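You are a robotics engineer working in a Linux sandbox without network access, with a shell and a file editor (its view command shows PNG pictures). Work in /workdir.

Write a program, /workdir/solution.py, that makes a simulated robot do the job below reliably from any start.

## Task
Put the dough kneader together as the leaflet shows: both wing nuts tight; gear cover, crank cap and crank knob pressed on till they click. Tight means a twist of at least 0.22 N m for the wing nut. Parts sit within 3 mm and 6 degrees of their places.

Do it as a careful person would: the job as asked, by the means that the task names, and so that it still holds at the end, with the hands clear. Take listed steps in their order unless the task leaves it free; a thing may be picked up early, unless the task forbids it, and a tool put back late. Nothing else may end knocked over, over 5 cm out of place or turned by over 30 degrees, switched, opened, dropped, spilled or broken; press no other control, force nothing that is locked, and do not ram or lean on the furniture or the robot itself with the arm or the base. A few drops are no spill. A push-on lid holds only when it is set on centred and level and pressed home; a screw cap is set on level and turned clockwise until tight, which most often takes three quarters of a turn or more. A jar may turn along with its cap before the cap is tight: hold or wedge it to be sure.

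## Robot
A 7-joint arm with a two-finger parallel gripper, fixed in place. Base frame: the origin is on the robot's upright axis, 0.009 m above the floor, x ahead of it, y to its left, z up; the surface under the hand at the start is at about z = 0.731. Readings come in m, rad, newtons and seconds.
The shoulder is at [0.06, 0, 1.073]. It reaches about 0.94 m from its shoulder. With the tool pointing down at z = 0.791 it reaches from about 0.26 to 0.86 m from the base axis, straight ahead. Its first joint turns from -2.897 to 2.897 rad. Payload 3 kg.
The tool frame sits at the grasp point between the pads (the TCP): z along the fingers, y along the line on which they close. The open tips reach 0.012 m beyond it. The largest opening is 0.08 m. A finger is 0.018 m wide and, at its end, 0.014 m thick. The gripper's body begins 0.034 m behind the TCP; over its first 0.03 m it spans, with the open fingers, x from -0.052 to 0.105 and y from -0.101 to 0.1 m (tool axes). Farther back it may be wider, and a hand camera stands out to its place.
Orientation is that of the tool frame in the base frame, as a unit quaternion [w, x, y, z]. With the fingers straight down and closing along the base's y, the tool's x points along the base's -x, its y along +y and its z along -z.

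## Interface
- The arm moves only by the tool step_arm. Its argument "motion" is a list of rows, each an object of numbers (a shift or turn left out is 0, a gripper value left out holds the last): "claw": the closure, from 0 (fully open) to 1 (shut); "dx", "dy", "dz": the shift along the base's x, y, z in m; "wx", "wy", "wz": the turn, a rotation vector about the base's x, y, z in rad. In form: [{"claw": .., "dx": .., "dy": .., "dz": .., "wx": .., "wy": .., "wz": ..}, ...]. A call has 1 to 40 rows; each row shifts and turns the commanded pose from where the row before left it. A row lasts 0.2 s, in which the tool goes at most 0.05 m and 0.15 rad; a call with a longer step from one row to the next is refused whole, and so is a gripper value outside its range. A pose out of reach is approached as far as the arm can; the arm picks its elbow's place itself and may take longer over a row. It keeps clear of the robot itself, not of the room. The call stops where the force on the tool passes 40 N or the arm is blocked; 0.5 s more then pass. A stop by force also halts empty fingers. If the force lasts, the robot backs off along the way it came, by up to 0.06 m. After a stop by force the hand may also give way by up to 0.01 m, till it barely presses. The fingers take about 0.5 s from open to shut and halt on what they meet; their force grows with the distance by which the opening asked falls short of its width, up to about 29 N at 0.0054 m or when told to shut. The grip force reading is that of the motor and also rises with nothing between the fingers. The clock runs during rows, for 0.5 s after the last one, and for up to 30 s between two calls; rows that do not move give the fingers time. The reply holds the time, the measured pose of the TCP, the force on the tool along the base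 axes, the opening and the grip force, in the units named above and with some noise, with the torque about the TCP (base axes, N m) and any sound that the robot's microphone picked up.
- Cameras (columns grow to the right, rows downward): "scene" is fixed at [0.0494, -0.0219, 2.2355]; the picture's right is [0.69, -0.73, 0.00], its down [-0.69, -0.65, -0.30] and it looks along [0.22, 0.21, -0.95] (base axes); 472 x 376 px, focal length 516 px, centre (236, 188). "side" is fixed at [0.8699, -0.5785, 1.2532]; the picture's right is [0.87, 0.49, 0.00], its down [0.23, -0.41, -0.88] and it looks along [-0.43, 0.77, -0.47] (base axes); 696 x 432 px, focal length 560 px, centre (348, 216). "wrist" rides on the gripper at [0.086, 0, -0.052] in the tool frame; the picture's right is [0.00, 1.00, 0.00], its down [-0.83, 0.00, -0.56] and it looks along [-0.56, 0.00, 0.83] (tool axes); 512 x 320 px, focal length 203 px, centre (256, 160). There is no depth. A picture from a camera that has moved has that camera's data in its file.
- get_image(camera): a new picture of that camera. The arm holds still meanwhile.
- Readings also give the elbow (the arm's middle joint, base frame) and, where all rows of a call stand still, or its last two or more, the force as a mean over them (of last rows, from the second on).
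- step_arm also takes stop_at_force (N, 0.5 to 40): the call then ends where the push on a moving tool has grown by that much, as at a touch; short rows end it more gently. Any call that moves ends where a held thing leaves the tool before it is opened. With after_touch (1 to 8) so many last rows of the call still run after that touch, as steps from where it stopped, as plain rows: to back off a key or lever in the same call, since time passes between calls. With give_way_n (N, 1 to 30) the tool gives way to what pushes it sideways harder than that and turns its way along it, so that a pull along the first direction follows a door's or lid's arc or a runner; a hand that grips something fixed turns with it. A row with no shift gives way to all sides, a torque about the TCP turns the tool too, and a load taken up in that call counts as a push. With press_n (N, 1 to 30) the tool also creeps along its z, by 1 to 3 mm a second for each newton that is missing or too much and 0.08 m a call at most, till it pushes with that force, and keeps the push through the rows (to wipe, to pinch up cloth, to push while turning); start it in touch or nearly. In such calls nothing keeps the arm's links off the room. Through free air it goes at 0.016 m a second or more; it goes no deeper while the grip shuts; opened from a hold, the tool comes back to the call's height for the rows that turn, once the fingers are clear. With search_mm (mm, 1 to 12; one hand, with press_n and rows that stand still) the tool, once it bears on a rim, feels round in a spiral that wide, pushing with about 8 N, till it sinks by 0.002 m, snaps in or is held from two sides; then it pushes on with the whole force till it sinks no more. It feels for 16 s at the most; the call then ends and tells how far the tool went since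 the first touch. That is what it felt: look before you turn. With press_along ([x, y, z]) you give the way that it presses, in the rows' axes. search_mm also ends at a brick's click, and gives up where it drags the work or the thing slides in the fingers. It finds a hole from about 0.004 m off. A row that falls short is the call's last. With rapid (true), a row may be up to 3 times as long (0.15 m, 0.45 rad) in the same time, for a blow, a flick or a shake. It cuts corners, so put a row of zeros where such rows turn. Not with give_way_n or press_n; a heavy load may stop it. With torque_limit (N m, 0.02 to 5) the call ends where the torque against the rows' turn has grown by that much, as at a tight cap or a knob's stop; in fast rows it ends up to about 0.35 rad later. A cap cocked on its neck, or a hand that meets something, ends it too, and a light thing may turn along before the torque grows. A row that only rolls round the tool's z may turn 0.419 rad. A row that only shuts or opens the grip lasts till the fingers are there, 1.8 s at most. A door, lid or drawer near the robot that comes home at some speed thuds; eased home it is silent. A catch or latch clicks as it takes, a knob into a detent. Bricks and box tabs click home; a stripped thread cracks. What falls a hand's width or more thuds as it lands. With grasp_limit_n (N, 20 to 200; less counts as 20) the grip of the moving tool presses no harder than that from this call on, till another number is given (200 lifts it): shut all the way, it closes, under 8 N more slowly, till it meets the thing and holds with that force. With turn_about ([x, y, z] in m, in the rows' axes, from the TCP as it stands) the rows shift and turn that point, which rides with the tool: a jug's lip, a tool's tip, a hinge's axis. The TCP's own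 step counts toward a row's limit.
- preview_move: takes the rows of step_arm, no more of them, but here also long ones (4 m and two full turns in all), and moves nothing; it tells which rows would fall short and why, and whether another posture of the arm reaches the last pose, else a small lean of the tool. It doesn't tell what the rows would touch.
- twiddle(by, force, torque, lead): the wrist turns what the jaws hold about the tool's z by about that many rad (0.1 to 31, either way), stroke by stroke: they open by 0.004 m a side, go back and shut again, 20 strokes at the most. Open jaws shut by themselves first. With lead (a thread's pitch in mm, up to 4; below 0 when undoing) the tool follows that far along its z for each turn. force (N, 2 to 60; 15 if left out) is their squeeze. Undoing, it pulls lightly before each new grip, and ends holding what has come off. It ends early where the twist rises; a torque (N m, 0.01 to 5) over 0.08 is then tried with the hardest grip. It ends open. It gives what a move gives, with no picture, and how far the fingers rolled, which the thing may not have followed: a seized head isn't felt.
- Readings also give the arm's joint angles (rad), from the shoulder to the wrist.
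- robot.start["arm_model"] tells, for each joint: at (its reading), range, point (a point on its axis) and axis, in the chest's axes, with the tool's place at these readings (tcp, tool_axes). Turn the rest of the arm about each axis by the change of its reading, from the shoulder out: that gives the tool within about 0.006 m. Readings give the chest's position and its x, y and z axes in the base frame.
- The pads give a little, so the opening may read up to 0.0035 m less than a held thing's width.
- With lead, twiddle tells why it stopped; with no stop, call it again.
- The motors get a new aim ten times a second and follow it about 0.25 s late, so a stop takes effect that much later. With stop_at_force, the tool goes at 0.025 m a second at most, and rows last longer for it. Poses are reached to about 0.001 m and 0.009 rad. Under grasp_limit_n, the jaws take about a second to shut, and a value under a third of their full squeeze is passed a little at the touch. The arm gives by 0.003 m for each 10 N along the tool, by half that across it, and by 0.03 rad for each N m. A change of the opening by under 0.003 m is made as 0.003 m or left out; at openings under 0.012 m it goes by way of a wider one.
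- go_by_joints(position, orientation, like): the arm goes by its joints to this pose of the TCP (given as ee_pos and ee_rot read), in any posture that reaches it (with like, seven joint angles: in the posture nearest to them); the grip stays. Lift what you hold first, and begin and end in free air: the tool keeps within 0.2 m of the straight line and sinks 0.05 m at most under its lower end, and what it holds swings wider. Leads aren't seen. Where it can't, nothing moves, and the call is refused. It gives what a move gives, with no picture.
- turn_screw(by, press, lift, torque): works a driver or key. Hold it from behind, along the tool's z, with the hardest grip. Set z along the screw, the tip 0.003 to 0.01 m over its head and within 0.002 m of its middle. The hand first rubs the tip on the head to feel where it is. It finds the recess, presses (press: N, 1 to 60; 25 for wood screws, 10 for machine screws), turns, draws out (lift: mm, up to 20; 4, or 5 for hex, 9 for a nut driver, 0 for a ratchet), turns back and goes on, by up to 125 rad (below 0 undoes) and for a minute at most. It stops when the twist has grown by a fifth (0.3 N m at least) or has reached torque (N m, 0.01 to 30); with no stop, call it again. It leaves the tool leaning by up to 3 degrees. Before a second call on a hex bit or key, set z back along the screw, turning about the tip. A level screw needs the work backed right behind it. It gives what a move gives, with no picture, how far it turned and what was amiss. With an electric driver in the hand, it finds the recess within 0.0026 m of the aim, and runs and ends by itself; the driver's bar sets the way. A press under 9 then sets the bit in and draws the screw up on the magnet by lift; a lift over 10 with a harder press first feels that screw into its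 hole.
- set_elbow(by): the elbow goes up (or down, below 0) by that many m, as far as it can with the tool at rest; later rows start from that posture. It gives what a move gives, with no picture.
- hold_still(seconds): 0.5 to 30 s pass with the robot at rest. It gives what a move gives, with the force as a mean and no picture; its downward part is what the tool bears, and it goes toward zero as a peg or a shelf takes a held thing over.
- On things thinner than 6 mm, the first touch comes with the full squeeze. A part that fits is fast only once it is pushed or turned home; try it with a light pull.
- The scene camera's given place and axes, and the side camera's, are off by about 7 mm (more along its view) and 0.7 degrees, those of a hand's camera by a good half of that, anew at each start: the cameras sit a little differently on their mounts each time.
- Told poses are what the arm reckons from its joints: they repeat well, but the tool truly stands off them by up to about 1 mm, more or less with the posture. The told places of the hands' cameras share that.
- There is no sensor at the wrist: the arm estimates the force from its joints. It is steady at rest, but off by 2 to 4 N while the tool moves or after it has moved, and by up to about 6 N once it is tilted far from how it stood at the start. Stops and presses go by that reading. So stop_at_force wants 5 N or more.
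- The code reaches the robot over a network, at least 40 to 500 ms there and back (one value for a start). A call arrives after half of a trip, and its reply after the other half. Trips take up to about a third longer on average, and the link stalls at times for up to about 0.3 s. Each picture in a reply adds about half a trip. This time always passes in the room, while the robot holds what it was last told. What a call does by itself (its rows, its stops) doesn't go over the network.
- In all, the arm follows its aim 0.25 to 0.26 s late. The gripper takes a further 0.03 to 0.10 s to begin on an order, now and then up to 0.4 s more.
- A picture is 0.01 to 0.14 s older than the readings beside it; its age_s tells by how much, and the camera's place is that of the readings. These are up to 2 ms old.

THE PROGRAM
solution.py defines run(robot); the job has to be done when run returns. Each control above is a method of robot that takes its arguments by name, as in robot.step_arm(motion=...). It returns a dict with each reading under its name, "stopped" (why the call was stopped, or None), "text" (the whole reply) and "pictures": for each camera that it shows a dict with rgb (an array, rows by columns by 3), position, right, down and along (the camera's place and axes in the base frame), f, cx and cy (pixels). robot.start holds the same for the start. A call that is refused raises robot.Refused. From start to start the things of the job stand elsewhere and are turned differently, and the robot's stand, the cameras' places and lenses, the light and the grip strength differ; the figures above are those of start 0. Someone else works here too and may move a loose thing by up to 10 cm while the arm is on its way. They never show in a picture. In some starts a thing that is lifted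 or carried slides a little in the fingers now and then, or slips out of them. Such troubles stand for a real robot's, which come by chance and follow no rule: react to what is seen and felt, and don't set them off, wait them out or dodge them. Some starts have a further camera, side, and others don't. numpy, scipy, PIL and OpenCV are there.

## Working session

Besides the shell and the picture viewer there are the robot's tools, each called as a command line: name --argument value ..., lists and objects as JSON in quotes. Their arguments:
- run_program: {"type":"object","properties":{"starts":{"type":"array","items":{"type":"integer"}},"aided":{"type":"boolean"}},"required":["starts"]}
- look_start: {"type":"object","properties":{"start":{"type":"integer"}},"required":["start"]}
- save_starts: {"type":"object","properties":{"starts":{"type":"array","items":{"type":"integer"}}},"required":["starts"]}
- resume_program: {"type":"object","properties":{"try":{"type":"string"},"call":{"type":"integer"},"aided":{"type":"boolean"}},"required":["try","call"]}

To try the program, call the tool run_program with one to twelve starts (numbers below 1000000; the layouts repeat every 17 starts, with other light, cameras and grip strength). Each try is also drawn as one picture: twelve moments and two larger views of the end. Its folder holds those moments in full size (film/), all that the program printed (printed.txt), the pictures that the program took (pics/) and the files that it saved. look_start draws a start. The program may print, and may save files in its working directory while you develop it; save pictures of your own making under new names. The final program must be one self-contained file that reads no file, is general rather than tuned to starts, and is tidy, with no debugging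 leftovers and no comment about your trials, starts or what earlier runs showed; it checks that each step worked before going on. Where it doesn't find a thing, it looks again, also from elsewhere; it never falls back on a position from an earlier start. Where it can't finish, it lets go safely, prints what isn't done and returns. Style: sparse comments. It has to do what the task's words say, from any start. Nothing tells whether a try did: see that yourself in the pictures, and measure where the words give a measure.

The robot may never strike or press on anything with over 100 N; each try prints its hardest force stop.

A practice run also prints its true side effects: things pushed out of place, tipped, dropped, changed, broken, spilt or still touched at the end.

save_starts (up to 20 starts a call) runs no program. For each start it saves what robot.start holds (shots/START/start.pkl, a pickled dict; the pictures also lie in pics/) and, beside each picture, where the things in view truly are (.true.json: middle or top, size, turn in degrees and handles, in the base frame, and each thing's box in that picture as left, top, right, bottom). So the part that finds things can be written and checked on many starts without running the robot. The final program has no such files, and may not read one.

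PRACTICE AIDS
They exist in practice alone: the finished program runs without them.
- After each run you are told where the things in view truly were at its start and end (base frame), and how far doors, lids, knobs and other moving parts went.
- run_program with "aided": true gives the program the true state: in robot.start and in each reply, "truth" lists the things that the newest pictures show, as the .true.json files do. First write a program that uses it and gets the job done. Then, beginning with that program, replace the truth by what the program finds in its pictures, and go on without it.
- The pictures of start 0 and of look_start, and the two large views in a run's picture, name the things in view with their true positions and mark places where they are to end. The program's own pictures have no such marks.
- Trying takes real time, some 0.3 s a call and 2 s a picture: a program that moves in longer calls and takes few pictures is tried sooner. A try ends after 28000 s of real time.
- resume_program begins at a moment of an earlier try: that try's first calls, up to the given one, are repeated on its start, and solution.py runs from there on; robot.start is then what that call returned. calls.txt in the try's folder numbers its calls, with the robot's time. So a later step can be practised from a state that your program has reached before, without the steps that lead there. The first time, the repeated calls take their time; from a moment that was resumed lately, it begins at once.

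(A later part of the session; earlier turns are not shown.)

run_program --starts '[114,115,116,117,118,119,120,121,122,123,124,125]'

```text
start 114: the program ran to its end; ended at 2089 s after 1022 calls; force stops 0; side effects: none; picture: runs/043_start114/film.png
truly, at the start (base frame, m): kneader base middle [0.42, 0.449, 0.819], turned -40.0 degrees; kneader bowl middle [0.155, 0.764, 0.801], turned 22.0 degrees; drive shaft middle [0.252, 0.568, 0.821], turned -40.0 degrees; dough blade middle [0.009, 0.575, 0.78], turned -25.0 degrees; pillar sleeve middle [0.335, 0.668, 0.809], turned -40.0 degrees; pillar sleeve middle [0.294, 0.618, 0.809], turned -40.0 degrees; kneader bridge middle [0.714, 0.192, 0.783], turned 50.0 degrees; post washer middle [0.488, 0.21, 0.765], turned -40.0 degrees; post washer middle [0.531, 0.175, 0.765], turned -40.0 degrees; brass bush middle [0.653, 0.229, 0.764], turned -40.0 degrees; large gear middle [0.842, 0.164, 0.757], turned 44.0 degrees; steel pinion middle [0.648, 0.318, 0.785], turned -180.0 degrees; kneader crank middle [0.419, 0.261, 0.762], turned -68.0 degrees; breaker rod middle [0.132, 0.525, 0.797], turned -40.0 degrees; water dripper middle [0.185, 0.472, 0.778], turned 64.0 degrees; wing nut middle [0.27, 0.381, 0.757], turned -169.0 degrees
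truly, at the end (base frame, m): kneader base middle [0.419, 0.448, 0.819], turned -39.0 degrees; kneader bowl middle [0.42, 0.449, 0.813], turned -10.0 degrees; drive shaft middle [0.419, 0.449, 0.843], turned -101.0 degrees; dough blade middle [0.423, 0.439, 0.807], turned -41.0 degrees; pillar sleeve middle [0.512, 0.371, 0.821], turned -35.0 degrees; pillar sleeve middle [0.327, 0.525, 0.821], turned -14.0 degrees; kneader bridge middle [0.419, 0.448, 0.888], turned -40.0 degrees; post washer middle [0.327, 0.525, 0.882], turned 63.0 degrees; post washer middle [0.512, 0.371, 0.882], turned -133.0 degrees; brass bush middle [0.42, 0.449, 0.881], turned -118.0 degrees; large gear middle [0.419, 0.449, 0.898], turned 139.0 degrees; steel pinion middle [0.445, 0.426, 0.91], turned -38.0 degrees; kneader crank middle [0.469, 0.407, 0.929], turned -38.0 degrees; breaker rod middle [0.376, 0.484, 0.857], turned -8.0 degrees; water dripper middle [0.478, 0.401, 0.887], turned 66.0 degrees; wing nut middle [0.326, 0.524, 0.892], turned -41.0 degrees
The kneader is put together.

start 115: the program ran to its end; ended at 2237 s after 1067 calls; force stops 0; side effects: none; picture: runs/043_start115/film.png
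truly, at the start (base frame, m): kneader base middle [0.418, 0.505, 0.807], turned -34.0 degrees; kneader bowl middle [0.116, 0.786, 0.789], turned 43.0 degrees; drive shaft middle [0.239, 0.606, 0.808], turned -34.0 degrees; dough blade middle [0.192, 0.46, 0.763], turned -10.0 degrees; pillar sleeve middle [0.311, 0.714, 0.796], turned -34.0 degrees; pillar sleeve middle [0.275, 0.66, 0.796], turned -34.0 degrees; kneader bridge middle [0.738, 0.281, 0.77], turned 56.0 degrees; post washer middle [0.512, 0.275, 0.752], turned -34.0 degrees; post washer middle [0.557, 0.245, 0.752], turned -34.0 degrees; brass bush middle [0.674, 0.312, 0.751], turned -34.0 degrees; large gear middle [0.729, 0.402, 0.752], turned -116.0 degrees; steel pinion middle [0.769, 0.536, 0.764], turned 71.0 degrees; kneader crank middle [0.635, 0.249, 0.757], turned -124.0 degrees; breaker rod middle [0.124, 0.55, 0.784], turned -34.0 degrees; water dripper middle [0.424, 0.338, 0.757], turned 71.0 degrees; wing nut middle [0.286, 0.436, 0.744], turned 84.0 degrees
truly, at the end (base frame, m): kneader base middle [0.418, 0.505, 0.807], turned -33.0 degrees; kneader bowl middle [0.419, 0.506, 0.801], turned 12.0 degrees; drive shaft middle [0.419, 0.506, 0.83], turned -95.0 degrees; dough blade middle [0.423, 0.496, 0.794], turned -37.0 degrees; pillar sleeve middle [0.518, 0.439, 0.808], turned -21.0 degrees; pillar sleeve middle [0.318, 0.571, 0.808], turned -12.0 degrees; kneader bridge middle [0.418, 0.505, 0.875], turned -33.0 degrees; post washer middle [0.318, 0.571, 0.869], turned 69.0 degrees; post washer middle [0.518, 0.439, 0.869], turned -118.0 degrees; brass bush middle [0.419, 0.505, 0.868], turned 34.0 degrees; large gear middle [0.419, 0.506, 0.885], turned 144.0 degrees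; steel pinion middle [0.446, 0.486, 0.897], turned 146.0 degrees; kneader crank middle [0.472, 0.469, 0.916], turned -33.0 degrees; breaker rod middle [0.371, 0.536, 0.844], turned -2.0 degrees; water dripper middle [0.481, 0.464, 0.874], turned 143.0 degrees; wing nut middle [0.318, 0.571, 0.879], turned 157.0 degrees
The kneader is put together.

start 116: the program ran to its end; ended at 2737 s after 1188 calls; force stops 0; side effects: none; picture: runs/043_start116/film.png
truly, at the start (base frame, m): kneader base middle [0.242, 0.408, 0.803], turned -30.0 degrees; kneader bowl middle [-0.009, 0.661, 0.785], turned -32.0 degrees; drive shaft middle [0.07, 0.524, 0.804], turned -32.0 degrees; dough blade middle [-0.183, 0.519, 0.764], turned -140.0 degrees; pillar sleeve middle [0.139, 0.634, 0.792], turned -32.0 degrees; pillar sleeve middle [0.104, 0.579, 0.792], turned -32.0 degrees; kneader bridge middle [0.578, 0.214, 0.766], turned 58.0 degrees; post washer middle [0.352, 0.201, 0.748], turned -32.0 degrees; post washer middle [0.399, 0.172, 0.748], turned -32.0 degrees; brass bush middle [0.513, 0.243, 0.747], turned -32.0 degrees; large gear middle [0.662, 0.187, 0.74], turned 59.0 degrees; steel pinion middle [0.458, 0.158, 0.768], turned -122.0 degrees; kneader crank middle [0.469, 0.341, 0.753], turned -32.0 degrees; breaker rod middle [-0.043, 0.465, 0.78], turned -32.0 degrees; water dripper middle [0.102, 0.306, 0.753], turned -74.0 degrees; wing nut middle [0.228, 0.265, 0.74], turned 139.0 degrees
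truly, at the end (base frame, m): kneader base middle [0.242, 0.407, 0.803], turned -30.0 degrees; kneader bowl middle [0.242, 0.407, 0.797], turned -48.0 degrees; drive shaft middle [0.242, 0.407, 0.826], turned -27.0 degrees; dough blade middle [0.232, 0.407, 0.79], turned -148.0 degrees; pillar sleeve middle [0.346, 0.347, 0.804], turned -44.0 degrees; pillar sleeve middle [0.139, 0.467, 0.804], turned -41.0 degrees; kneader bridge middle [0.242, 0.407, 0.871], turned -30.0 degrees; post washer middle [0.138, 0.467, 0.865], turned 54.0 degrees; post washer middle [0.346, 0.348, 0.865], turned -87.0 degrees; brass bush middle [0.242, 0.407, 0.864], turned -104.0 degrees; large gear middle [0.242, 0.407, 0.881], turned 152.0 degrees; steel pinion middle [0.271, 0.39, 0.893], turned -29.0 degrees; kneader crank middle [0.299, 0.375, 0.912], turned -29.0 degrees; breaker rod middle [0.194, 0.436, 0.84], turned -15.0 degrees; water dripper middle [0.308, 0.37, 0.87], turned 7.0 degrees; wing nut middle [0.138, 0.467, 0.875], turned 158.0 degrees
The kneader is put together.

start 117: the program ran to its end; ended at 2044 s after 1032 calls; force stops 1, the hardest at 45 N; side effects: none; picture: runs/043_start117/film.png
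truly, at the start (base frame, m): kneader base middle [0.486, -0.056, 0.811], turned -93.0 degrees; kneader bowl middle [0.582, 0.389, 0.792], turned 120.0 degrees; drive shaft middle [0.482, 0.149, 0.813], turned -93.0 degrees; dough blade middle [0.391, 0.31, 0.773], turned -93.0 degrees; pillar sleeve middle [0.612, 0.142, 0.801], turned -93.0 degrees; pillar sleeve middle [0.547, 0.146, 0.801], turned -93.0 degrees; kneader bridge middle [0.454, -0.445, 0.775], turned -3.0 degrees; post washer middle [0.334, -0.253, 0.757], turned -93.0 degrees; post washer middle [0.331, -0.308, 0.757], turned -93.0 degrees; brass bush middle [0.448, -0.375, 0.756], turned -93.0 degrees; large gear middle [0.697, -0.375, 0.749], turned 111.0 degrees; steel pinion middle [0.512, -0.252, 0.777], turned 83.0 degrees; kneader crank middle [0.345, 0.0, 0.754], turned 26.0 degrees; breaker rod middle [0.376, 0.22, 0.789], turned -93.0 degrees; water dripper middle [0.315, 0.116, 0.762], turned 106.0 degrees; wing nut middle [0.319, -0.073, 0.749], turned 158.0 degrees
truly, at the end (base frame, m): kneader base middle [0.485, -0.056, 0.811], turned -93.0 degrees; kneader bowl middle [0.486, -0.055, 0.805], turned 174.0 degrees; drive shaft middle [0.486, -0.055, 0.835], turned -152.0 degrees; dough blade middle [0.481, -0.064, 0.799], turned -93.0 degrees; pillar sleeve middle [0.493, 0.063, 0.813], turned -84.0 degrees; pillar sleeve middle [0.478, -0.176, 0.813], turned -75.0 degrees; kneader bridge middle [0.486, -0.056, 0.88], turned -93.0 degrees; post washer middle [0.493, 0.064, 0.874], turned -175.0 degrees; post washer middle [0.479, -0.176, 0.874], turned 172.0 degrees; brass bush middle [0.487, -0.056, 0.873], turned -18.0 degrees; large gear middle [0.487, -0.056, 0.89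], turned 86.0 degrees; steel pinion middle [0.484, -0.09, 0.902], turned 87.0 degrees; kneader crank middle [0.482, -0.121, 0.921], turned -93.0 degrees; breaker rod middle [0.49, -0.001, 0.849], turned -72.0 degrees; water dripper middle [0.482, -0.132, 0.879], turned -34.0 degrees; wing nut middle [0.478, -0.176, 0.884], turned -88.0 degrees
The kneader is put together.

start 118: the program ran to its end; ended at 2224 s after 1209 calls; force stops 0; side effects: none; picture: runs/043_start118/film.png
truly, at the start (base frame, m): kneader base middle [0.359, -0.315, 0.82], turned -120.0 degrees; kneader bowl middle [0.598, 0.007, 0.802], turned 45.0 degrees; drive shaft middle [0.466, -0.135, 0.822], turned -121.0 degrees; dough blade middle [0.45, 0.138, 0.78], turned 110.0 degrees; pillar sleeve middle [0.577, -0.202, 0.809], turned -121.0 degrees; pillar sleeve middle [0.521, -0.168, 0.809], turned -121.0 degrees; kneader bridge middle [0.163, -0.647, 0.783], turned -31.0 degrees; brass bush middle [0.19, -0.582, 0.765], turned -121.0 degrees; large gear middle [0.415, -0.687, 0.758], turned 59.0 degrees; steel pinion middle [0.106, -0.76, 0.777], turned 164.0 degrees; kneader crank middle [0.288, -0.536, 0.77], turned -121.0 degrees; breaker rod middle [0.405, -0.022, 0.797], turned -121.0 degrees; water dripper middle [0.194, -0.233, 0.771], turned -146.0 degrees; wing nut middle [0.227, -0.298, 0.758], turned -139.0 degrees; wing nut middle [0.156, -0.33, 0.758], turned -117.0 degrees; gear cover middle [0.355, -0.57, 0.772], turned -121.0 degrees
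truly, at the end (base frame, m): kneader base middle [0.358, -0.314, 0.82], turned -120.0 degrees; kneader bowl middle [0.359, -0.314, 0.814], turned 29.0 degrees; drive shaft middle [0.359, -0.314, 0.844], turned -180.0 degrees; dough blade middle [0.368, -0.319, 0.808], turned -1.0 degrees; pillar sleeve middle [0.299, -0.419, 0.821], turned -106.0 degrees; pillar sleeve middle [0.418, -0.211, 0.821], turned -98.0 degrees; kneader bridge middle [0.359, -0.315, 0.888], turned -120.0 degrees; brass bush middle [0.359, -0.315, 0.882], turned -45.0 degrees; large gear middle [0.359, -0.314, 0.899], turned 57.0 degrees; steel pinion middle [0.342, -0.344, 0.911], turned -119.0 degrees; kneader crank middle [0.326, -0.371, 0.93], turned -119.0 degrees; breaker rod middle [0.387, -0.267, 0.857], turned -102.0 degrees; water dripper middle [0.322, -0.381, 0.888], turned 123.0 degrees; wing nut middle [0.418, -0.21, 0.893], turned 73.0 degrees; wing nut middle [0.299, -0.419, 0.893], turned 65.0 degrees; gear cover middle [0.354, -0.324, 0.898], turned -120.0 degrees
The kneader is put together.

start 119: the program ran to its end; ended at 1943 s after 1028 calls; force stops 0; side effects: none; picture: runs/043_start119/film.png
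truly, at the start (base frame, m): kneader base middle [0.422, 0.288, 0.806], turned -45.0 degrees; kneader bowl middle [0.219, 0.653, 0.788], turned 132.0 degrees; drive shaft middle [0.285, 0.436, 0.807], turned -49.0 degrees; dough blade middle [0.028, 0.505, 0.767], turned 132.0 degrees; pillar sleeve middle [0.384, 0.521, 0.795], turned -49.0 degrees; pillar sleeve middle [0.335, 0.479, 0.795], turned -49.0 degrees; kneader bridge middle [0.677, -0.012, 0.769], turned 41.0 degrees; post washer middle [0.458, 0.044, 0.751], turned -49.0 degrees; post washer middle [0.494, 0.002, 0.751], turned -49.0 degrees; brass bush middle [0.624, 0.035, 0.75], turned -49.0 degrees; large gear middle [0.84, 0.206, 0.743], turned -123.0 degrees; steel pinion middle [0.587, 0.143, 0.771], turned -78.0 degrees; kneader crank middle [0.355, 0.117, 0.748], turned 136.0 degrees; breaker rod middle [0.16, 0.414, 0.783], turned -49.0 degrees; water dripper middle [0.105, 0.458, 0.764], turned 4.0 degrees; wing nut middle [0.498, -0.075, 0.745], turned 22.0 degrees
truly, at the end (base frame, m): kneader base middle [0.421, 0.288, 0.806], turned -45.0 degrees; kneader bowl middle [0.422, 0.288, 0.8], turned 96.0 degrees; drive shaft middle [0.422, 0.288, 0.829], turned -108.0 degrees; dough blade middle [0.429, 0.295, 0.793], turned 72.0 degrees; pillar sleeve middle [0.505, 0.202, 0.807], turned -48.0 degrees; pillar sleeve middle [0.336, 0.372, 0.807], turned -12.0 degrees; kneader bridge middle [0.422, 0.288, 0.874], turned -45.0 degrees; post washer middle [0.336, 0.372, 0.868], turned -138.0 degrees; post washer middle [0.506, 0.202, 0.868], turned -162.0 degrees; brass bush middle [0.422, 0.288, 0.867], turned 55.0 degrees; large gear middle [0.422, 0.288, 0.884], turned -46.0 degrees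; steel pinion middle [0.446, 0.264, 0.896], turned -45.0 degrees; kneader crank middle [0.468, 0.242, 0.915], turned -45.0 degrees; breaker rod middle [0.382, 0.327, 0.843], turned -13.0 degrees; water dripper middle [0.476, 0.235, 0.873], turned 31.0 degrees; wing nut middle [0.336, 0.373, 0.878], turned 138.0 degrees
The kneader is put together.

start 120: the program ran to its end; ended at 1870 s after 999 calls; force stops 0; side effects: none; picture: runs/043_start120/film.png
truly, at the start (base frame, m): kneader base middle [0.467, 0.201, 0.807], turned -58.0 degrees; kneader bowl middle [0.338, 0.583, 0.789], turned -82.0 degrees; drive shaft middle [0.357, 0.37, 0.809], turned -60.0 degrees; dough blade middle [0.14, 0.511, 0.766], turned 70.0 degrees; pillar sleeve middle [0.469, 0.435, 0.796], turned -60.0 degrees; pillar sleeve middle [0.413, 0.403, 0.796], turned -60.0 degrees; kneader bridge middle [0.661, -0.142, 0.77], turned 30.0 degrees; post washer middle [0.456, -0.047, 0.753], turned -60.0 degrees; post washer middle [0.483, -0.095, 0.753], turned -60.0 degrees; brass bush middle [0.617, -0.086, 0.752], turned -60.0 degrees; large gear middle [0.834, 0.057, 0.745], turned 147.0 degrees; steel pinion middle [0.655, -0.005, 0.772], turned 17.0 degrees; kneader crank middle [0.401, -0.002, 0.749], turned 66.0 degrees; breaker rod middle [0.229, 0.37, 0.784], turned -60.0 degrees; water dripper middle [0.297, 0.206, 0.758], turned -156.0 degrees; wing nut middle [0.368, 0.079, 0.745], turned 139.0 degrees
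truly, at the end (base frame, m): kneader base middle [0.466, 0.201, 0.807], turned -58.0 degrees; kneader bowl middle [0.468, 0.202, 0.801], turned -128.0 degrees; drive shaft middle [0.468, 0.201, 0.831], turned -121.0 degrees; dough blade middle [0.476, 0.207, 0.795], turned 59.0 degrees; pillar sleeve middle [0.531, 0.099, 0.808], turned -49.0 degrees; pillar sleeve middle [0.402, 0.302, 0.808], turned -33.0 degrees; kneader bridge middle [0.467, 0.201, 0.875], turned -58.0 degrees; brass bush middle [0.468, 0.201, 0.869], turned -44.0 degrees; large gear middle [0.468, 0.201, 0.886], turned 120.0 degrees; steel pinion middle [0.485, 0.173, 0.897], turned 122.0 degrees; kneader crank middle [0.501, 0.146, 0.917], turned -58.0 degrees; breaker rod middle [0.437, 0.249, 0.844], turned -33.0 degrees; water dripper middle [0.508, 0.138, 0.875], turned -54.0 degrees; wing nut middle [0.531, 0.099, 0.879], turned -48.0 degrees; wing nut middle [0.402, 0.302, 0.879], turned -43.0 degrees; gear cover middle [0.472, 0.192, 0.884], turned -58.0 degrees
The kneader is put together.

start 121: the program ran to its end; ended at 1994 s after 1013 calls; force stops 0; side effects: none; picture: runs/043_start121/film.png
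truly, at the start (base frame, m): kneader base middle [0.403, 0.407, 0.805], turned -40.0 degrees; kneader bowl middle [0.128, 0.721, 0.787], turned 144.0 degrees; drive shaft middle [0.241, 0.529, 0.807], turned -39.0 degrees; dough blade middle [-0.003, 0.589, 0.767], turned 158.0 degrees; pillar sleeve middle [0.323, 0.63, 0.795], turned -39.0 degrees; pillar sleeve middle [0.282, 0.579, 0.795], turned -39.0 degrees; kneader bridge middle [0.705, 0.157, 0.769], turned 51.0 degrees; post washer middle [0.48, 0.173, 0.751], turned -39.0 degrees; post washer middle [0.522, 0.138, 0.751], turned -39.0 degrees; brass bush middle [0.645, 0.193, 0.75], turned -39.0 degrees; large gear middle [0.726, 0.301, 0.751], turned -39.0 degrees; steel pinion middle [0.804, 0.372, 0.763], turned -171.0 degrees; kneader crank middle [0.416, 0.207, 0.748], turned 46.0 degrees; breaker rod middle [0.121, 0.485, 0.783], turned -39.0 degrees; water dripper middle [0.098, 0.421, 0.756], turned 68.0 degrees; wing nut middle [0.239, 0.375, 0.743], turned -35.0 degrees
truly, at the end (base frame, m): kneader base middle [0.403, 0.406, 0.805], turned -40.0 degrees; kneader bowl middle [0.404, 0.407, 0.799], turned 91.0 degrees; drive shaft middle [0.403, 0.406, 0.829], turned -100.0 degrees; dough blade middle [0.41, 0.415, 0.793], turned 80.0 degrees; pillar sleeve middle [0.494, 0.328, 0.807], turned -37.0 degrees; pillar sleeve middle [0.312, 0.484, 0.807], turned -13.0 degrees; kneader bridge middle [0.402, 0.406, 0.874], turned -41.0 degrees; brass bush middle [0.403, 0.407, 0.867], turned -54.0 degrees; large gear middle [0.403, 0.406, 0.884], turned -45.0 degrees; steel pinion middle [0.428, 0.384, 0.896], turned -39.0 degrees; kneader crank middle [0.452, 0.364, 0.915], turned -39.0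 degrees; breaker rod middle [0.36, 0.443, 0.843], turned -30.0 degrees; water dripper middle [0.46, 0.357, 0.873], turned 99.0 degrees; wing nut middle [0.312, 0.484, 0.878], turned -30.0 degrees; wing nut middle [0.494, 0.328, 0.878], turned 150.0 degrees; gear cover middle [0.41, 0.399, 0.883], turned -41.0 degrees
The kneader is put together.

start 122: the program ran to its end; ended at 2049 s after 1065 calls; force stops 0; side effects: none; picture: runs/043_start122/film.png
truly, at the start (base frame, m): kneader base middle [0.439, 0.463, 0.813], turned -48.0 degrees; kneader bowl middle [0.269, 0.769, 0.795], turned -50.0 degrees; drive shaft middle [0.302, 0.614, 0.815], turned -50.0 degrees; dough blade middle [0.11, 0.7, 0.775], turned -16.0 degrees; pillar sleeve middle [0.401, 0.697, 0.802], turned -50.0 degrees; pillar sleeve middle [0.352, 0.655, 0.802], turned -50.0 degrees; kneader bridge middle [0.691, 0.161, 0.776], turned 40.0 degrees; post washer middle [0.472, 0.22, 0.759], turned -50.0 degrees; post washer middle [0.507, 0.177, 0.759], turned -50.0 degrees; brass bush middle [0.638, 0.209, 0.758], turned -50.0 degrees; large gear middle [0.676, 0.281, 0.759], turned 173.0 degrees; steel pinion middle [0.528, 0.084, 0.77], turned -70.0 degrees; kneader crank middle [0.361, 0.339, 0.755], turned -38.0 degrees; breaker rod middle [0.176, 0.592, 0.79], turned -50.0 degrees; water dripper middle [0.236, 0.463, 0.764], turned 23.0 degrees; wing nut middle [0.303, 0.406, 0.751], turned 58.0 degrees
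truly, at the end (base frame, m): kneader base middle [0.439, 0.463, 0.813], turned -48.0 degrees; kneader bowl middle [0.439, 0.464, 0.807], turned -77.0 degrees; drive shaft middle [0.439, 0.464, 0.837], turned -48.0 degrees; dough blade middle [0.442, 0.454, 0.801], turned -48.0 degrees; pillar sleeve middle [0.358, 0.551, 0.814], turned -49.0 degrees; pillar sleeve middle [0.52, 0.374, 0.814], turned -15.0 degrees; kneader bridge middle [0.439, 0.462, 0.881], turned -47.0 degrees; post washer middle [0.358, 0.551, 0.876], turned 42.0 degrees; post washer middle [0.519, 0.374, 0.876], turned -148.0 degrees; brass bush middle [0.439, 0.463, 0.875], turned -33.0 degrees; large gear middle [0.439, 0.464, 0.892], turned 66.0 degrees; steel pinion middle [0.461, 0.437, 0.904], turned -47.0 degrees; kneader crank middle [0.482, 0.414, 0.923], turned -47.0 degrees; breaker rod middle [0.401, 0.504, 0.85], turned -39.0 degrees; water dripper middle [0.49, 0.407, 0.881], turned 110.0 degrees; wing nut middle [0.519, 0.374, 0.886], turned 145.0 degrees
The kneader is put together.

start 123: the program ran to its end; ended at 2167 s after 1022 calls; force stops 0; side effects: none; picture: runs/043_start123/film.png
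truly, at the start (base frame, m): kneader base middle [0.506, 0.173, 0.818], turned -59.0 degrees; kneader bowl middle [0.349, 0.559, 0.8], turned -122.0 degrees; drive shaft middle [0.382, 0.344, 0.82], turned -57.0 degrees; dough blade middle [0.227, 0.413, 0.78], turned -141.0 degrees; pillar sleeve middle [0.491, 0.414, 0.807], turned -57.0 degrees; pillar sleeve middle [0.436, 0.379, 0.807], turned -57.0 degrees; kneader bridge middle [0.71, -0.152, 0.781], turned 33.0 degrees; post washer middle [0.5, -0.068, 0.764], turned -57.0 degrees; post washer middle [0.53, -0.114, 0.764], turned -57.0 degrees; brass bush middle [0.664, -0.099, 0.763], turned -57.0 degrees; large gear middle [0.559, -0.06, 0.764], turned 55.0 degrees; steel pinion middle [0.428, -0.031, 0.775], turned -105.0 degrees; kneader crank middle [0.665, 0.009, 0.768], turned -57.0 degrees; breaker rod middle [0.254, 0.338, 0.795], turned -57.0 degrees; water dripper middle [0.38, 0.075, 0.769], turned 105.0 degrees; wing nut middle [0.623, -0.13, 0.764], turned -19.0 degrees
truly, at the end (base frame, m): kneader base middle [0.506, 0.173, 0.818], turned -60.0 degrees; kneader bowl middle [0.507, 0.174, 0.812], turned -168.0 degrees; drive shaft middle [0.506, 0.173, 0.842], turned -119.0 degrees; dough blade middle [0.497, 0.178, 0.806], turned -180.0 degrees; pillar sleeve middle [0.446, 0.277, 0.819], turned -52.0 degrees; pillar sleeve middle [0.567, 0.069, 0.819], turned -28.0 degrees; kneader bridge middle [0.506, 0.172, 0.886], turned -60.0 degrees; brass bush middle [0.507, 0.173, 0.88], turned -77.0 degrees; large gear middle [0.506, 0.173, 0.897], turned 121.0 degrees; steel pinion middle [0.523, 0.143, 0.908], turned -61.0 degrees; kneader crank middle [0.539, 0.116, 0.928], turned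 -60.0 degrees; breaker rod middle [0.478, 0.221, 0.855], turned -33.0 degrees; water dripper middle [0.545, 0.107, 0.886], turned 87.0 degrees; wing nut middle [0.446, 0.277, 0.89], turned 136.0 degrees; wing nut middle [0.567, 0.07, 0.89], turned 130.0 degrees; gear cover middle [0.511, 0.163, 0.895], turned -60.0 degrees
The kneader is put together.

start 124: the program ran to its end; ended at 1848 s after 942 calls; force stops 0; side effects: none; picture: runs/043_start124/film.png
truly, at the start (base frame, m): kneader base middle [0.38, 0.414, 0.802], turned -32.0 degrees; kneader bowl middle [0.118, 0.646, 0.784], turned -32.0 degrees; drive shaft middle [0.198, 0.509, 0.803], turned -32.0 degrees; dough blade middle [-0.02, 0.497, 0.763], turned -117.0 degrees; pillar sleeve middle [0.266, 0.619, 0.791], turned -32.0 degrees; pillar sleeve middle [0.232, 0.564, 0.791], turned -32.0 degrees; kneader bridge middle [0.707, 0.2, 0.765], turned 58.0 degrees; post washer middle [0.528, 0.158, 0.747], turned -32.0 degrees; brass bush middle [0.642, 0.229, 0.746], turned -32.0 degrees; large gear middle [0.8, 0.427, 0.739], turned 179.0 degrees; steel pinion middle [0.611, 0.156, 0.767], turned 136.0 degrees; kneader crank middle [0.61, 0.331, 0.752], turned 148.0 degrees; breaker rod middle [0.085, 0.449, 0.779], turned -32.0 degrees; water dripper middle [0.217, 0.372, 0.752], turned 156.0 degrees; wing nut middle [0.412, 0.23, 0.74], turned 108.0 degrees; wing nut middle [0.341, 0.25, 0.74], turned -67.0 degrees
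truly, at the end (base frame, m): kneader base middle [0.38, 0.413, 0.802], turned -32.0 degrees; kneader bowl middle [0.38, 0.415, 0.796], turned -66.0 degrees; drive shaft middle [0.38, 0.414, 0.825], turned -92.0 degrees; dough blade middle [0.37, 0.415, 0.789], turned -152.0 degrees; pillar sleeve middle [0.278, 0.477, 0.803], turned -16.0 degrees; pillar sleeve middle [0.482, 0.351, 0.803], turned -14.0 degrees; kneader bridge middle [0.379, 0.414, 0.87], turned -32.0 degrees; post washer middle [0.482, 0.35, 0.864], turned 68.0 degrees; brass bush middle [0.38, 0.414, 0.863], turned 27.0 degrees; large gear middle [0.38, 0.414, 0.88], turned -34.0 degrees; steel pinion middle [0.408, 0.396, 0.892], turned 148.0 degrees; kneader crank middle [0.435, 0.38, 0.911], turned -31.0 degrees; breaker rod middle [0.332, 0.443, 0.839], turned -18.0 degrees; water dripper middle [0.444, 0.374, 0.869], turned -96.0 degrees; wing nut middle [0.482, 0.35, 0.874], turned 164.0 degrees; wing nut middle [0.278, 0.477, 0.874], turned -26.0 degrees
The kneader is put together.

start 125: the program ran to its end; ended at 1982 s after 1009 calls; force stops 0; side effects: none; picture: runs/043_start125/film.png
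truly, at the start (base frame, m): kneader base middle [0.523, 0.383, 0.813], turned -55.0 degrees; kneader bowl middle [0.381, 0.764, 0.795], turned -132.0 degrees; drive shaft middle [0.42, 0.547, 0.815], turned -56.0 degrees; dough blade middle [0.188, 0.694, 0.772], turned 59.0 degrees; pillar sleeve middle [0.528, 0.619, 0.802], turned -56.0 degrees; pillar sleeve middle [0.474, 0.583, 0.802], turned -56.0 degrees; kneader bridge middle [0.754, 0.055, 0.776], turned 34.0 degrees; post washer middle [0.543, 0.137, 0.759], turned -56.0 degrees; post washer middle [0.574, 0.091, 0.759], turned -56.0 degrees; brass bush middle [0.707, 0.107, 0.758], turned -56.0 degrees; large gear middle [0.904, 0.219, 0.751], turned 140.0 degrees; steel pinion middle [0.758, 0.148, 0.778], turned -56.0 degrees; kneader crank middle [0.448, 0.233, 0.755], turned 163.0 degrees; breaker rod middle [0.293, 0.541, 0.79], turned -56.0 degrees; water dripper middle [0.379, 0.352, 0.764], turned 151.0 degrees; wing nut middle [0.813, -0.046, 0.751], turned 173.0 degrees
truly, at the end (base frame, m): kneader base middle [0.522, 0.383, 0.813], turned -55.0 degrees; kneader bowl middle [0.523, 0.384, 0.807], turned -168.0 degrees; drive shaft middle [0.522, 0.384, 0.837], turned -55.0 degrees; dough blade middle [0.53, 0.39, 0.801], turned 65.0 degrees; pillar sleeve middle [0.592, 0.284, 0.814], turned -56.0 degrees; pillar sleeve middle [0.454, 0.481, 0.814], turned -11.0 degrees; kneader bridge middle [0.522, 0.383, 0.881], turned -55.0 degrees; post washer middle [0.454, 0.481, 0.876], turned 34.0 degrees; post washer middle [0.591, 0.285, 0.876], turned 23.0 degrees; brass bush middle [0.523, 0.384, 0.875], turned -65.0 degrees; large gear middle [0.522, 0.384, 0.892], turned -55.0 degrees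; steel pinion middle [0.541, 0.356, 0.904], turned -55.0 degrees; kneader crank middle [0.559, 0.33, 0.923], turned -54.0 degrees; breaker rod middle [0.491, 0.429, 0.85], turned -36.0 degrees; water dripper middle [0.566, 0.321, 0.881], turned -99.0 degrees; wing nut middle [0.591, 0.284, 0.886], turned -48.0 degrees
The kneader is put together.
```

View /workdir/runs/043_start117/film.png

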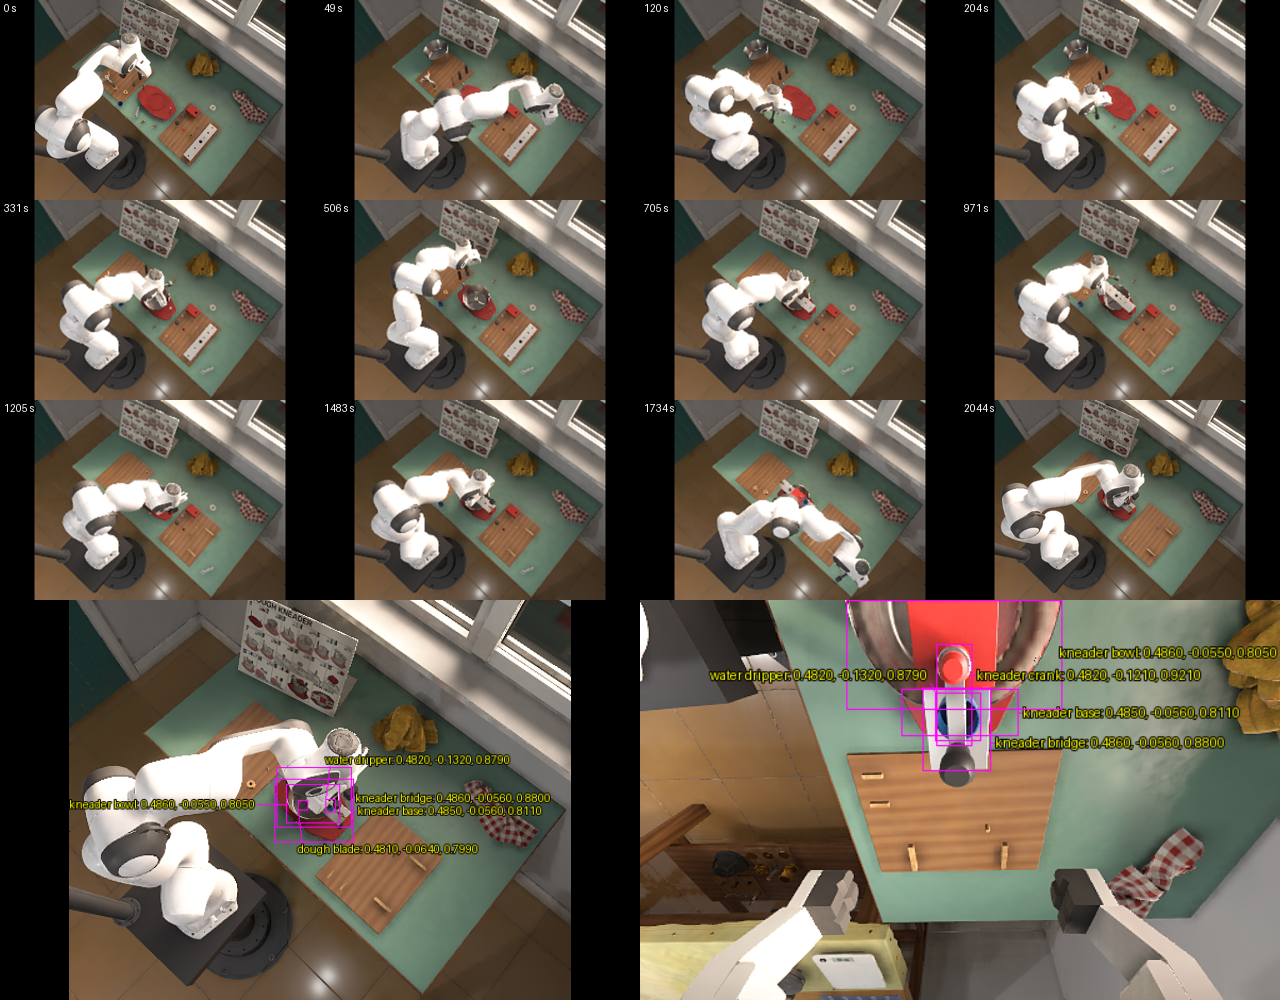

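```bash
cd /workdir; cp solution.py bak/solution_043.py; cp -r src bak/src_043; ls runs/043_start117 runs/043_start117/film; head -5 runs/043_start117/calls.txt | cut -c1-300; grep -v -E '^\s*$' runs/043_start117/calls.txt | grep -i -E 'force|stop|thud|left' | head -20 | cut -c1-260
```

```text
runs/043_start117:
calls.txt
film
film.png
pics
printed.txt
solution.py

runs/043_start117/film:
00_0s.png
01_49s.png
02_120s.png
03_204s.png
04_331s.png
05_506s.png
06_705s.png
07_971s.png
08_1205s.png
09_1483s.png
10_1734s.png
11_2044s.png
1 0.1 s get_image
2 2.5 s step_arm
3 2.7 s get_image
4 5.0 s step_arm
5 5.2 s get_image
```

```bash
cd /workdir && python3 - <<'E'
import glob,cv2,numpy as np
T=[]
for s in range(114,126):
    p=sorted(glob.glob(f'runs/043_start{s}/pics/*wrist.png'),key=lambda x:int(x.split('/')[-1].split('_')[0]))
    im=cv2.imread(p[-1]); cv2.putText(im,f'{s} n{len(p)}',(5,20),0,0.6,(0,255,255),2); T.append(im)
cv2.imwrite('tmp/end043.png',np.vstack([np.hstack(T[i:i+3]) for i in range(0,12,3)]))
E
cat src/f_arm.py
```

```text
# ---------------------------------------------------------------- the arm

ROLLS = (-1.85, 3.45)
STROKE = (3.3, -1.65)
BODY = MM * np.array([((-25, -103, 34), (25, 103, 60)), ((-34, -104, 60), (34, 104, 125)),
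                      ((25, -20, 41), (53, 20, 86)), ((-72, -8, 68), (-34, 8, 100)),
                      ((-96, -18, 47), (-70, 18, 85)), ((-109, -18, 56), (-96, 18, 85)),
                      ((-47, -91, 107), (47, 47, 150)), ((-55, -55, 150), (55, 55, 300))])
BODY_CORNERS = np.vstack([box_corners(*box) for box in BODY])
FOREARM = MM * np.array([(0, 0, 55), (0, 85, 48), (-50, 80, 45), (-100, 70, 45), (-150, 50, 50), (-200, 25, 55),
                         (-270, 0, 60)])


class Trouble(Exception):
    """A step did not go as planned."""


class Lost(Trouble):
    """Trying again will not help."""


def roll_of(T):
    """The hand's yaw against the arm's bearing, on the side that the last joint can take."""
    return 0.785 + wrap(yaw_of(T) - bearing(T[:3, 3]) - 0.785)


def wrist_of(T):
    """About where the forearm ends."""
    flange = apply(T, UP * 0.207)
    ahead = unit(flange - SHOULDER)
    return flange - 0.088 * unit(ahead - T[:3, 2] * (ahead @ T[:3, 2]))


def overreach(T):
    """How much too far, or below 0 too near, the hand is."""
    distance = norm(wrist_of(T) - SHOULDER)
    return distance - np.clip(distance, 0.22, 0.7175)


def in_reach(T):
    return ROLLS[0] < roll_of(T) < ROLLS[1] and not overreach(T)


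def reachable(T):
    """T, moved along the arm's bearing as far as need be."""
    for _ in range(8):
        excess = overreach(T)
        if not excess:
            break
        T = pose(-1.1 * excess * heading(bearing(T[:3, 3]))) @ T
    return T


def hand_boxes(opening):
    return np.r_[finger_boxes(opening), BODY]


def lowest(T, boxes):
    return T[2, 3] + (boxes * T[2, :3]).min(1).sum(1).min()


def room(points, T, boxes):
    """The gap between the points and the boxes of a hand at T."""
    local = apply(inv(T), points[norm(points[:, :2] - T[:2, 3]) < 0.3])
    local = local[((local > boxes[:, 0].min(0) - 0.04) & (local < boxes[:, 1].max(0) + 0.04)).all(1)]
    gaps = np.maximum(boxes[:, None, 0] - local, local - boxes[:, None, 1])
    return (norm(np.maximum(gaps, 0)) + np.minimum(gaps.max(2), 0)).min(initial=0.04)


class Forearm:
    """About where the forearm is for a hand at T and an elbow on that side. It bulges along the wrist's hinge."""

    def __init__(self, T, elbow=SHOULDER + UP):
        flange, down = apply(T, UP * 0.207), -T[:3, 2]
        left, ahead = heading(bearing(flange) + np.pi / 2), unit(flange - SHOULDER)
        for _ in range(3):
            hinge = np.cross(ahead, down)
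            self.bend = hinge @ left
            hinge = unit(hinge + left * max(0.1 - self.bend, 0))
            crook = unit(np.cross(down, hinge))
            wrist = flange - 0.088 * crook
            span, out = norm(wrist - SHOULDER), unit(wrist - SHOULDER)
            spread = 0.21 + np.arccos(np.clip((0.393 ** 2 + span ** 2 - 0.327 ** 2) / (2 * 0.393 * span), -1, 1))
            aside = unit(np.cross(out, np.cross(out, elbow - SHOULDER)))
            ahead = unit(ahead / 2 + out * np.cos(spread) + aside * np.sin(spread))
        self.roll = 0.785 + wrap(-np.arctan2(crook @ T[:3, 1], crook @ T[:3, 0]) - 0.785)
        self.balls = wrist + FOREARM[:, :2] @ (ahead, hinge)

    def room(self, points, floor):
        high = points[points[:, 2] > self.balls[:, 2].min() - 0.08]
        gaps = norm(high[:, None] - self.balls).min(0, initial=1)
        return (np.minimum(gaps, self.balls[:, 2] - floor) - FOREARM[:, 2]).min()


def leeway(points, T, floor):
    """The forearm's room, to whichever side the arm lets its elbow hang."""
    left = heading(bearing(T[:3, 3]) + np.pi / 2)
    return min(Forearm(T, SHOULDER + UP + side * left).room(points, floor) for side in (-0.5, 0, 0.5))


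def at_level(T, z):
    return shift(z=z - T[2, 3]) @ T


def straight(start, end, stride, turn=0.12):
    way, axis = end[:3, 3] - start[:3, 3], turn_of(inv(start) @ end)
    count = int(np.ceil(max(norm(way) / stride, norm(axis) / turn, 1)))
    return [pose(way * part) @ start @ pose(turn=axis * part) for part in np.arange(1, count + 1) / count]


def swing(start, end, stride, turn):
    """A path round the robot's upright axis."""
    a, b = (np.r_[radius(T[:3, 3]), bearing(T[:3, 3]), T[2, 3], bearing(T[:3, 3]) + roll_of(T), tilt_of(T)]
            for T in (start, end))
    way = b - a
    count = int(np.ceil(max(norm(way[:3] * (1, max(a[0], b[0]), 1)) / stride, norm(way[3:]) / turn, 1)))
    return [standing(SHOULDER * (1, 1, 0) + c[0] * heading(c[1]) + UP * c[2], c[3], c[4:])
            for c in a + np.outer(np.arange(1, count + 1) / count, way)]


class Arm:
    """hand is where the hand is, aim where it was told to be."""

    def __init__(self, robot):
        self.robot, self.seat, self.casts = robot, np.eye(4), []
        self.loaded = self.clicked = self.popped = False
        self.read(robot.start)
        self.aim = self.hand

    def read(self, reply):
        self.reply, self.text, self.stopped = reply, reply.get("text", ""), reply.get("stopped")
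        self.elbow, self.joints = vec(*reply["elbow"]), reply["joint angles"]
        self.hand = pose(reply["ee_pos"], Rotation.from_quat(np.roll(reply["ee_rot"], -1)).as_rotvec()) @ FLIP
        self.force, self.torque, self.width = vec(*reply["ft_force"]), vec(*reply["ft_torque"]), reply["grip_width"]
        self.clicked |= bool(re.search("heard:.*(snap|click)", self.text))
        self.popped |= bool(re.search("heard:.*pop", self.text))

    def rows(self, path):
        """The rows for a path, in round numbers, and the pose at which they end."""
        rows, T = [], self.aim
        for goal in path:
            way, turn = np.round(goal[:3, 3] - T[:3, 3], 4), np.round(turn_of(goal @ inv(T)), 3)
            T = pose(T[:3, 3] + way, turn) @ pose(turn=turn_of(T))
            rows.append(dict(zip(("dx", "dy", "dz", "wx", "wy", "wz"), map(float, np.r_[way, turn]))))
        return rows, T

    def follow(self, path, opening=None, **options):
        """Runs along the poses; False if the arm stopped on the way."""
        scale = 3 if options.get("rapid") else 1
        path = [T for ends in zip([self.aim] + path, path) for T in straight(*ends, 0.049 * scale, 0.147 * scale)]
        for first in range(0, len(path), 40):
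            leg = [self.aim] + path[first:first + 40]
            rows, self.aim = self.rows(leg[1:])
            if opening is not None:
                rows[0]["claw"] = float(np.clip(1 - opening / 0.08, 0, 1))
            self.read(self.robot.step_arm(motion=rows, **options))
            if self.stopped and "line" not in self.stopped:
                self.aim = self.hand
            elif self.stopped or "press_n" in options:
                z = self.hand[2, 3] - max(self.force[2], 0) * 0.3 * MM
                if self.stopped:
                    self.aim = min(leg, key=lambda T: norm((T - at_level(self.hand, z))[:3, 3]))
                self.aim = at_level(self.aim, z)
            if not alike(self.aim, self.hand, 6 * MM, 0.04):
                self.aim = self.hand
            if self.loaded and self.width < 1 * MM:
                self.loaded = False
                raise Trouble("the part slipped out of the fingers")
            if self.stopped:
                return False
        return True

    def trust(self, share):
        """In free air, takes part of the hand's miss as an error of the aim."""
        miss = inv(self.aim) @ self.hand
        self.aim = self.aim @ pose(share * miss[:3, 3], share * turn_of(miss))

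    def line(self, T, stride=0.012, **options):
        return self.follow(straight(self.aim, T, stride) + [T], **options)

    def rise(self, height, stride=0.012, **options):
        return self.line(shift(z=height) @ self.aim, stride, **options)

    def withdraw(self, distance):
        """Backs away along the fingers."""
        T = reachable(self.aim @ shift(z=distance))
        return any(self.line(T, stride * MM) for stride in (8, 3, 3))

    def settle(self, T, points=np.zeros((1, 3)), tolerance=0.3 * MM):
        """Brings the hand to T so that these points of it are closely in place."""
        for _ in range(5):
            if not self.follow(straight(self.aim, shift(z=2 * MM) @ T, 4 * MM) + [T] * 3, stop_at_force=12):
                return False
            self.trust(0.6)
            if norm((apply(self.hand, points) - apply(T, points))[:, :2]).max() < tolerance:
                break
        return True

    def jaws(self, opening, **options):
        self.follow([self.aim], opening, **options)

    def press(self, force, rows=6):
        self.follow([self.aim] * rows, press_n=force, press_along=[0, 0, -1])

    def ease(self):
        if self.force[2] > 14:
            self.press(5)

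    def raise_elbow(self):
        aside = (self.elbow - SHOULDER) @ heading(bearing(wrist_of(self.hand)) + np.pi / 2)
        if abs(aside) > 0.04:
            self.read(self.robot.set_elbow(by=0.3))
            self.aim = self.hand

    def untwist(self):
        """Turns the upper arm back to the middle of its range; the hand has to be in free air."""
        here = dict(position=self.reply["ee_pos"], orientation=self.reply["ee_rot"])
        with contextlib.suppress(self.robot.Refused):
            self.read(self.robot.go_by_joints(**here, like=[float(bearing(self.hand[:3, 3])), 0, 0, *self.joints[3:]]))
            self.aim = self.hand

    def look(self):
        view = View(self.robot.get_image(camera="wrist")["pictures"]["wrist"], self.seat, self.width)
        if self.width > 0.075 or not self.casts:
            self.casts.append(cast_of(view))
        self.hand, view.cast = view.hand, np.median(self.casts[-30:], 0)
        return view
```

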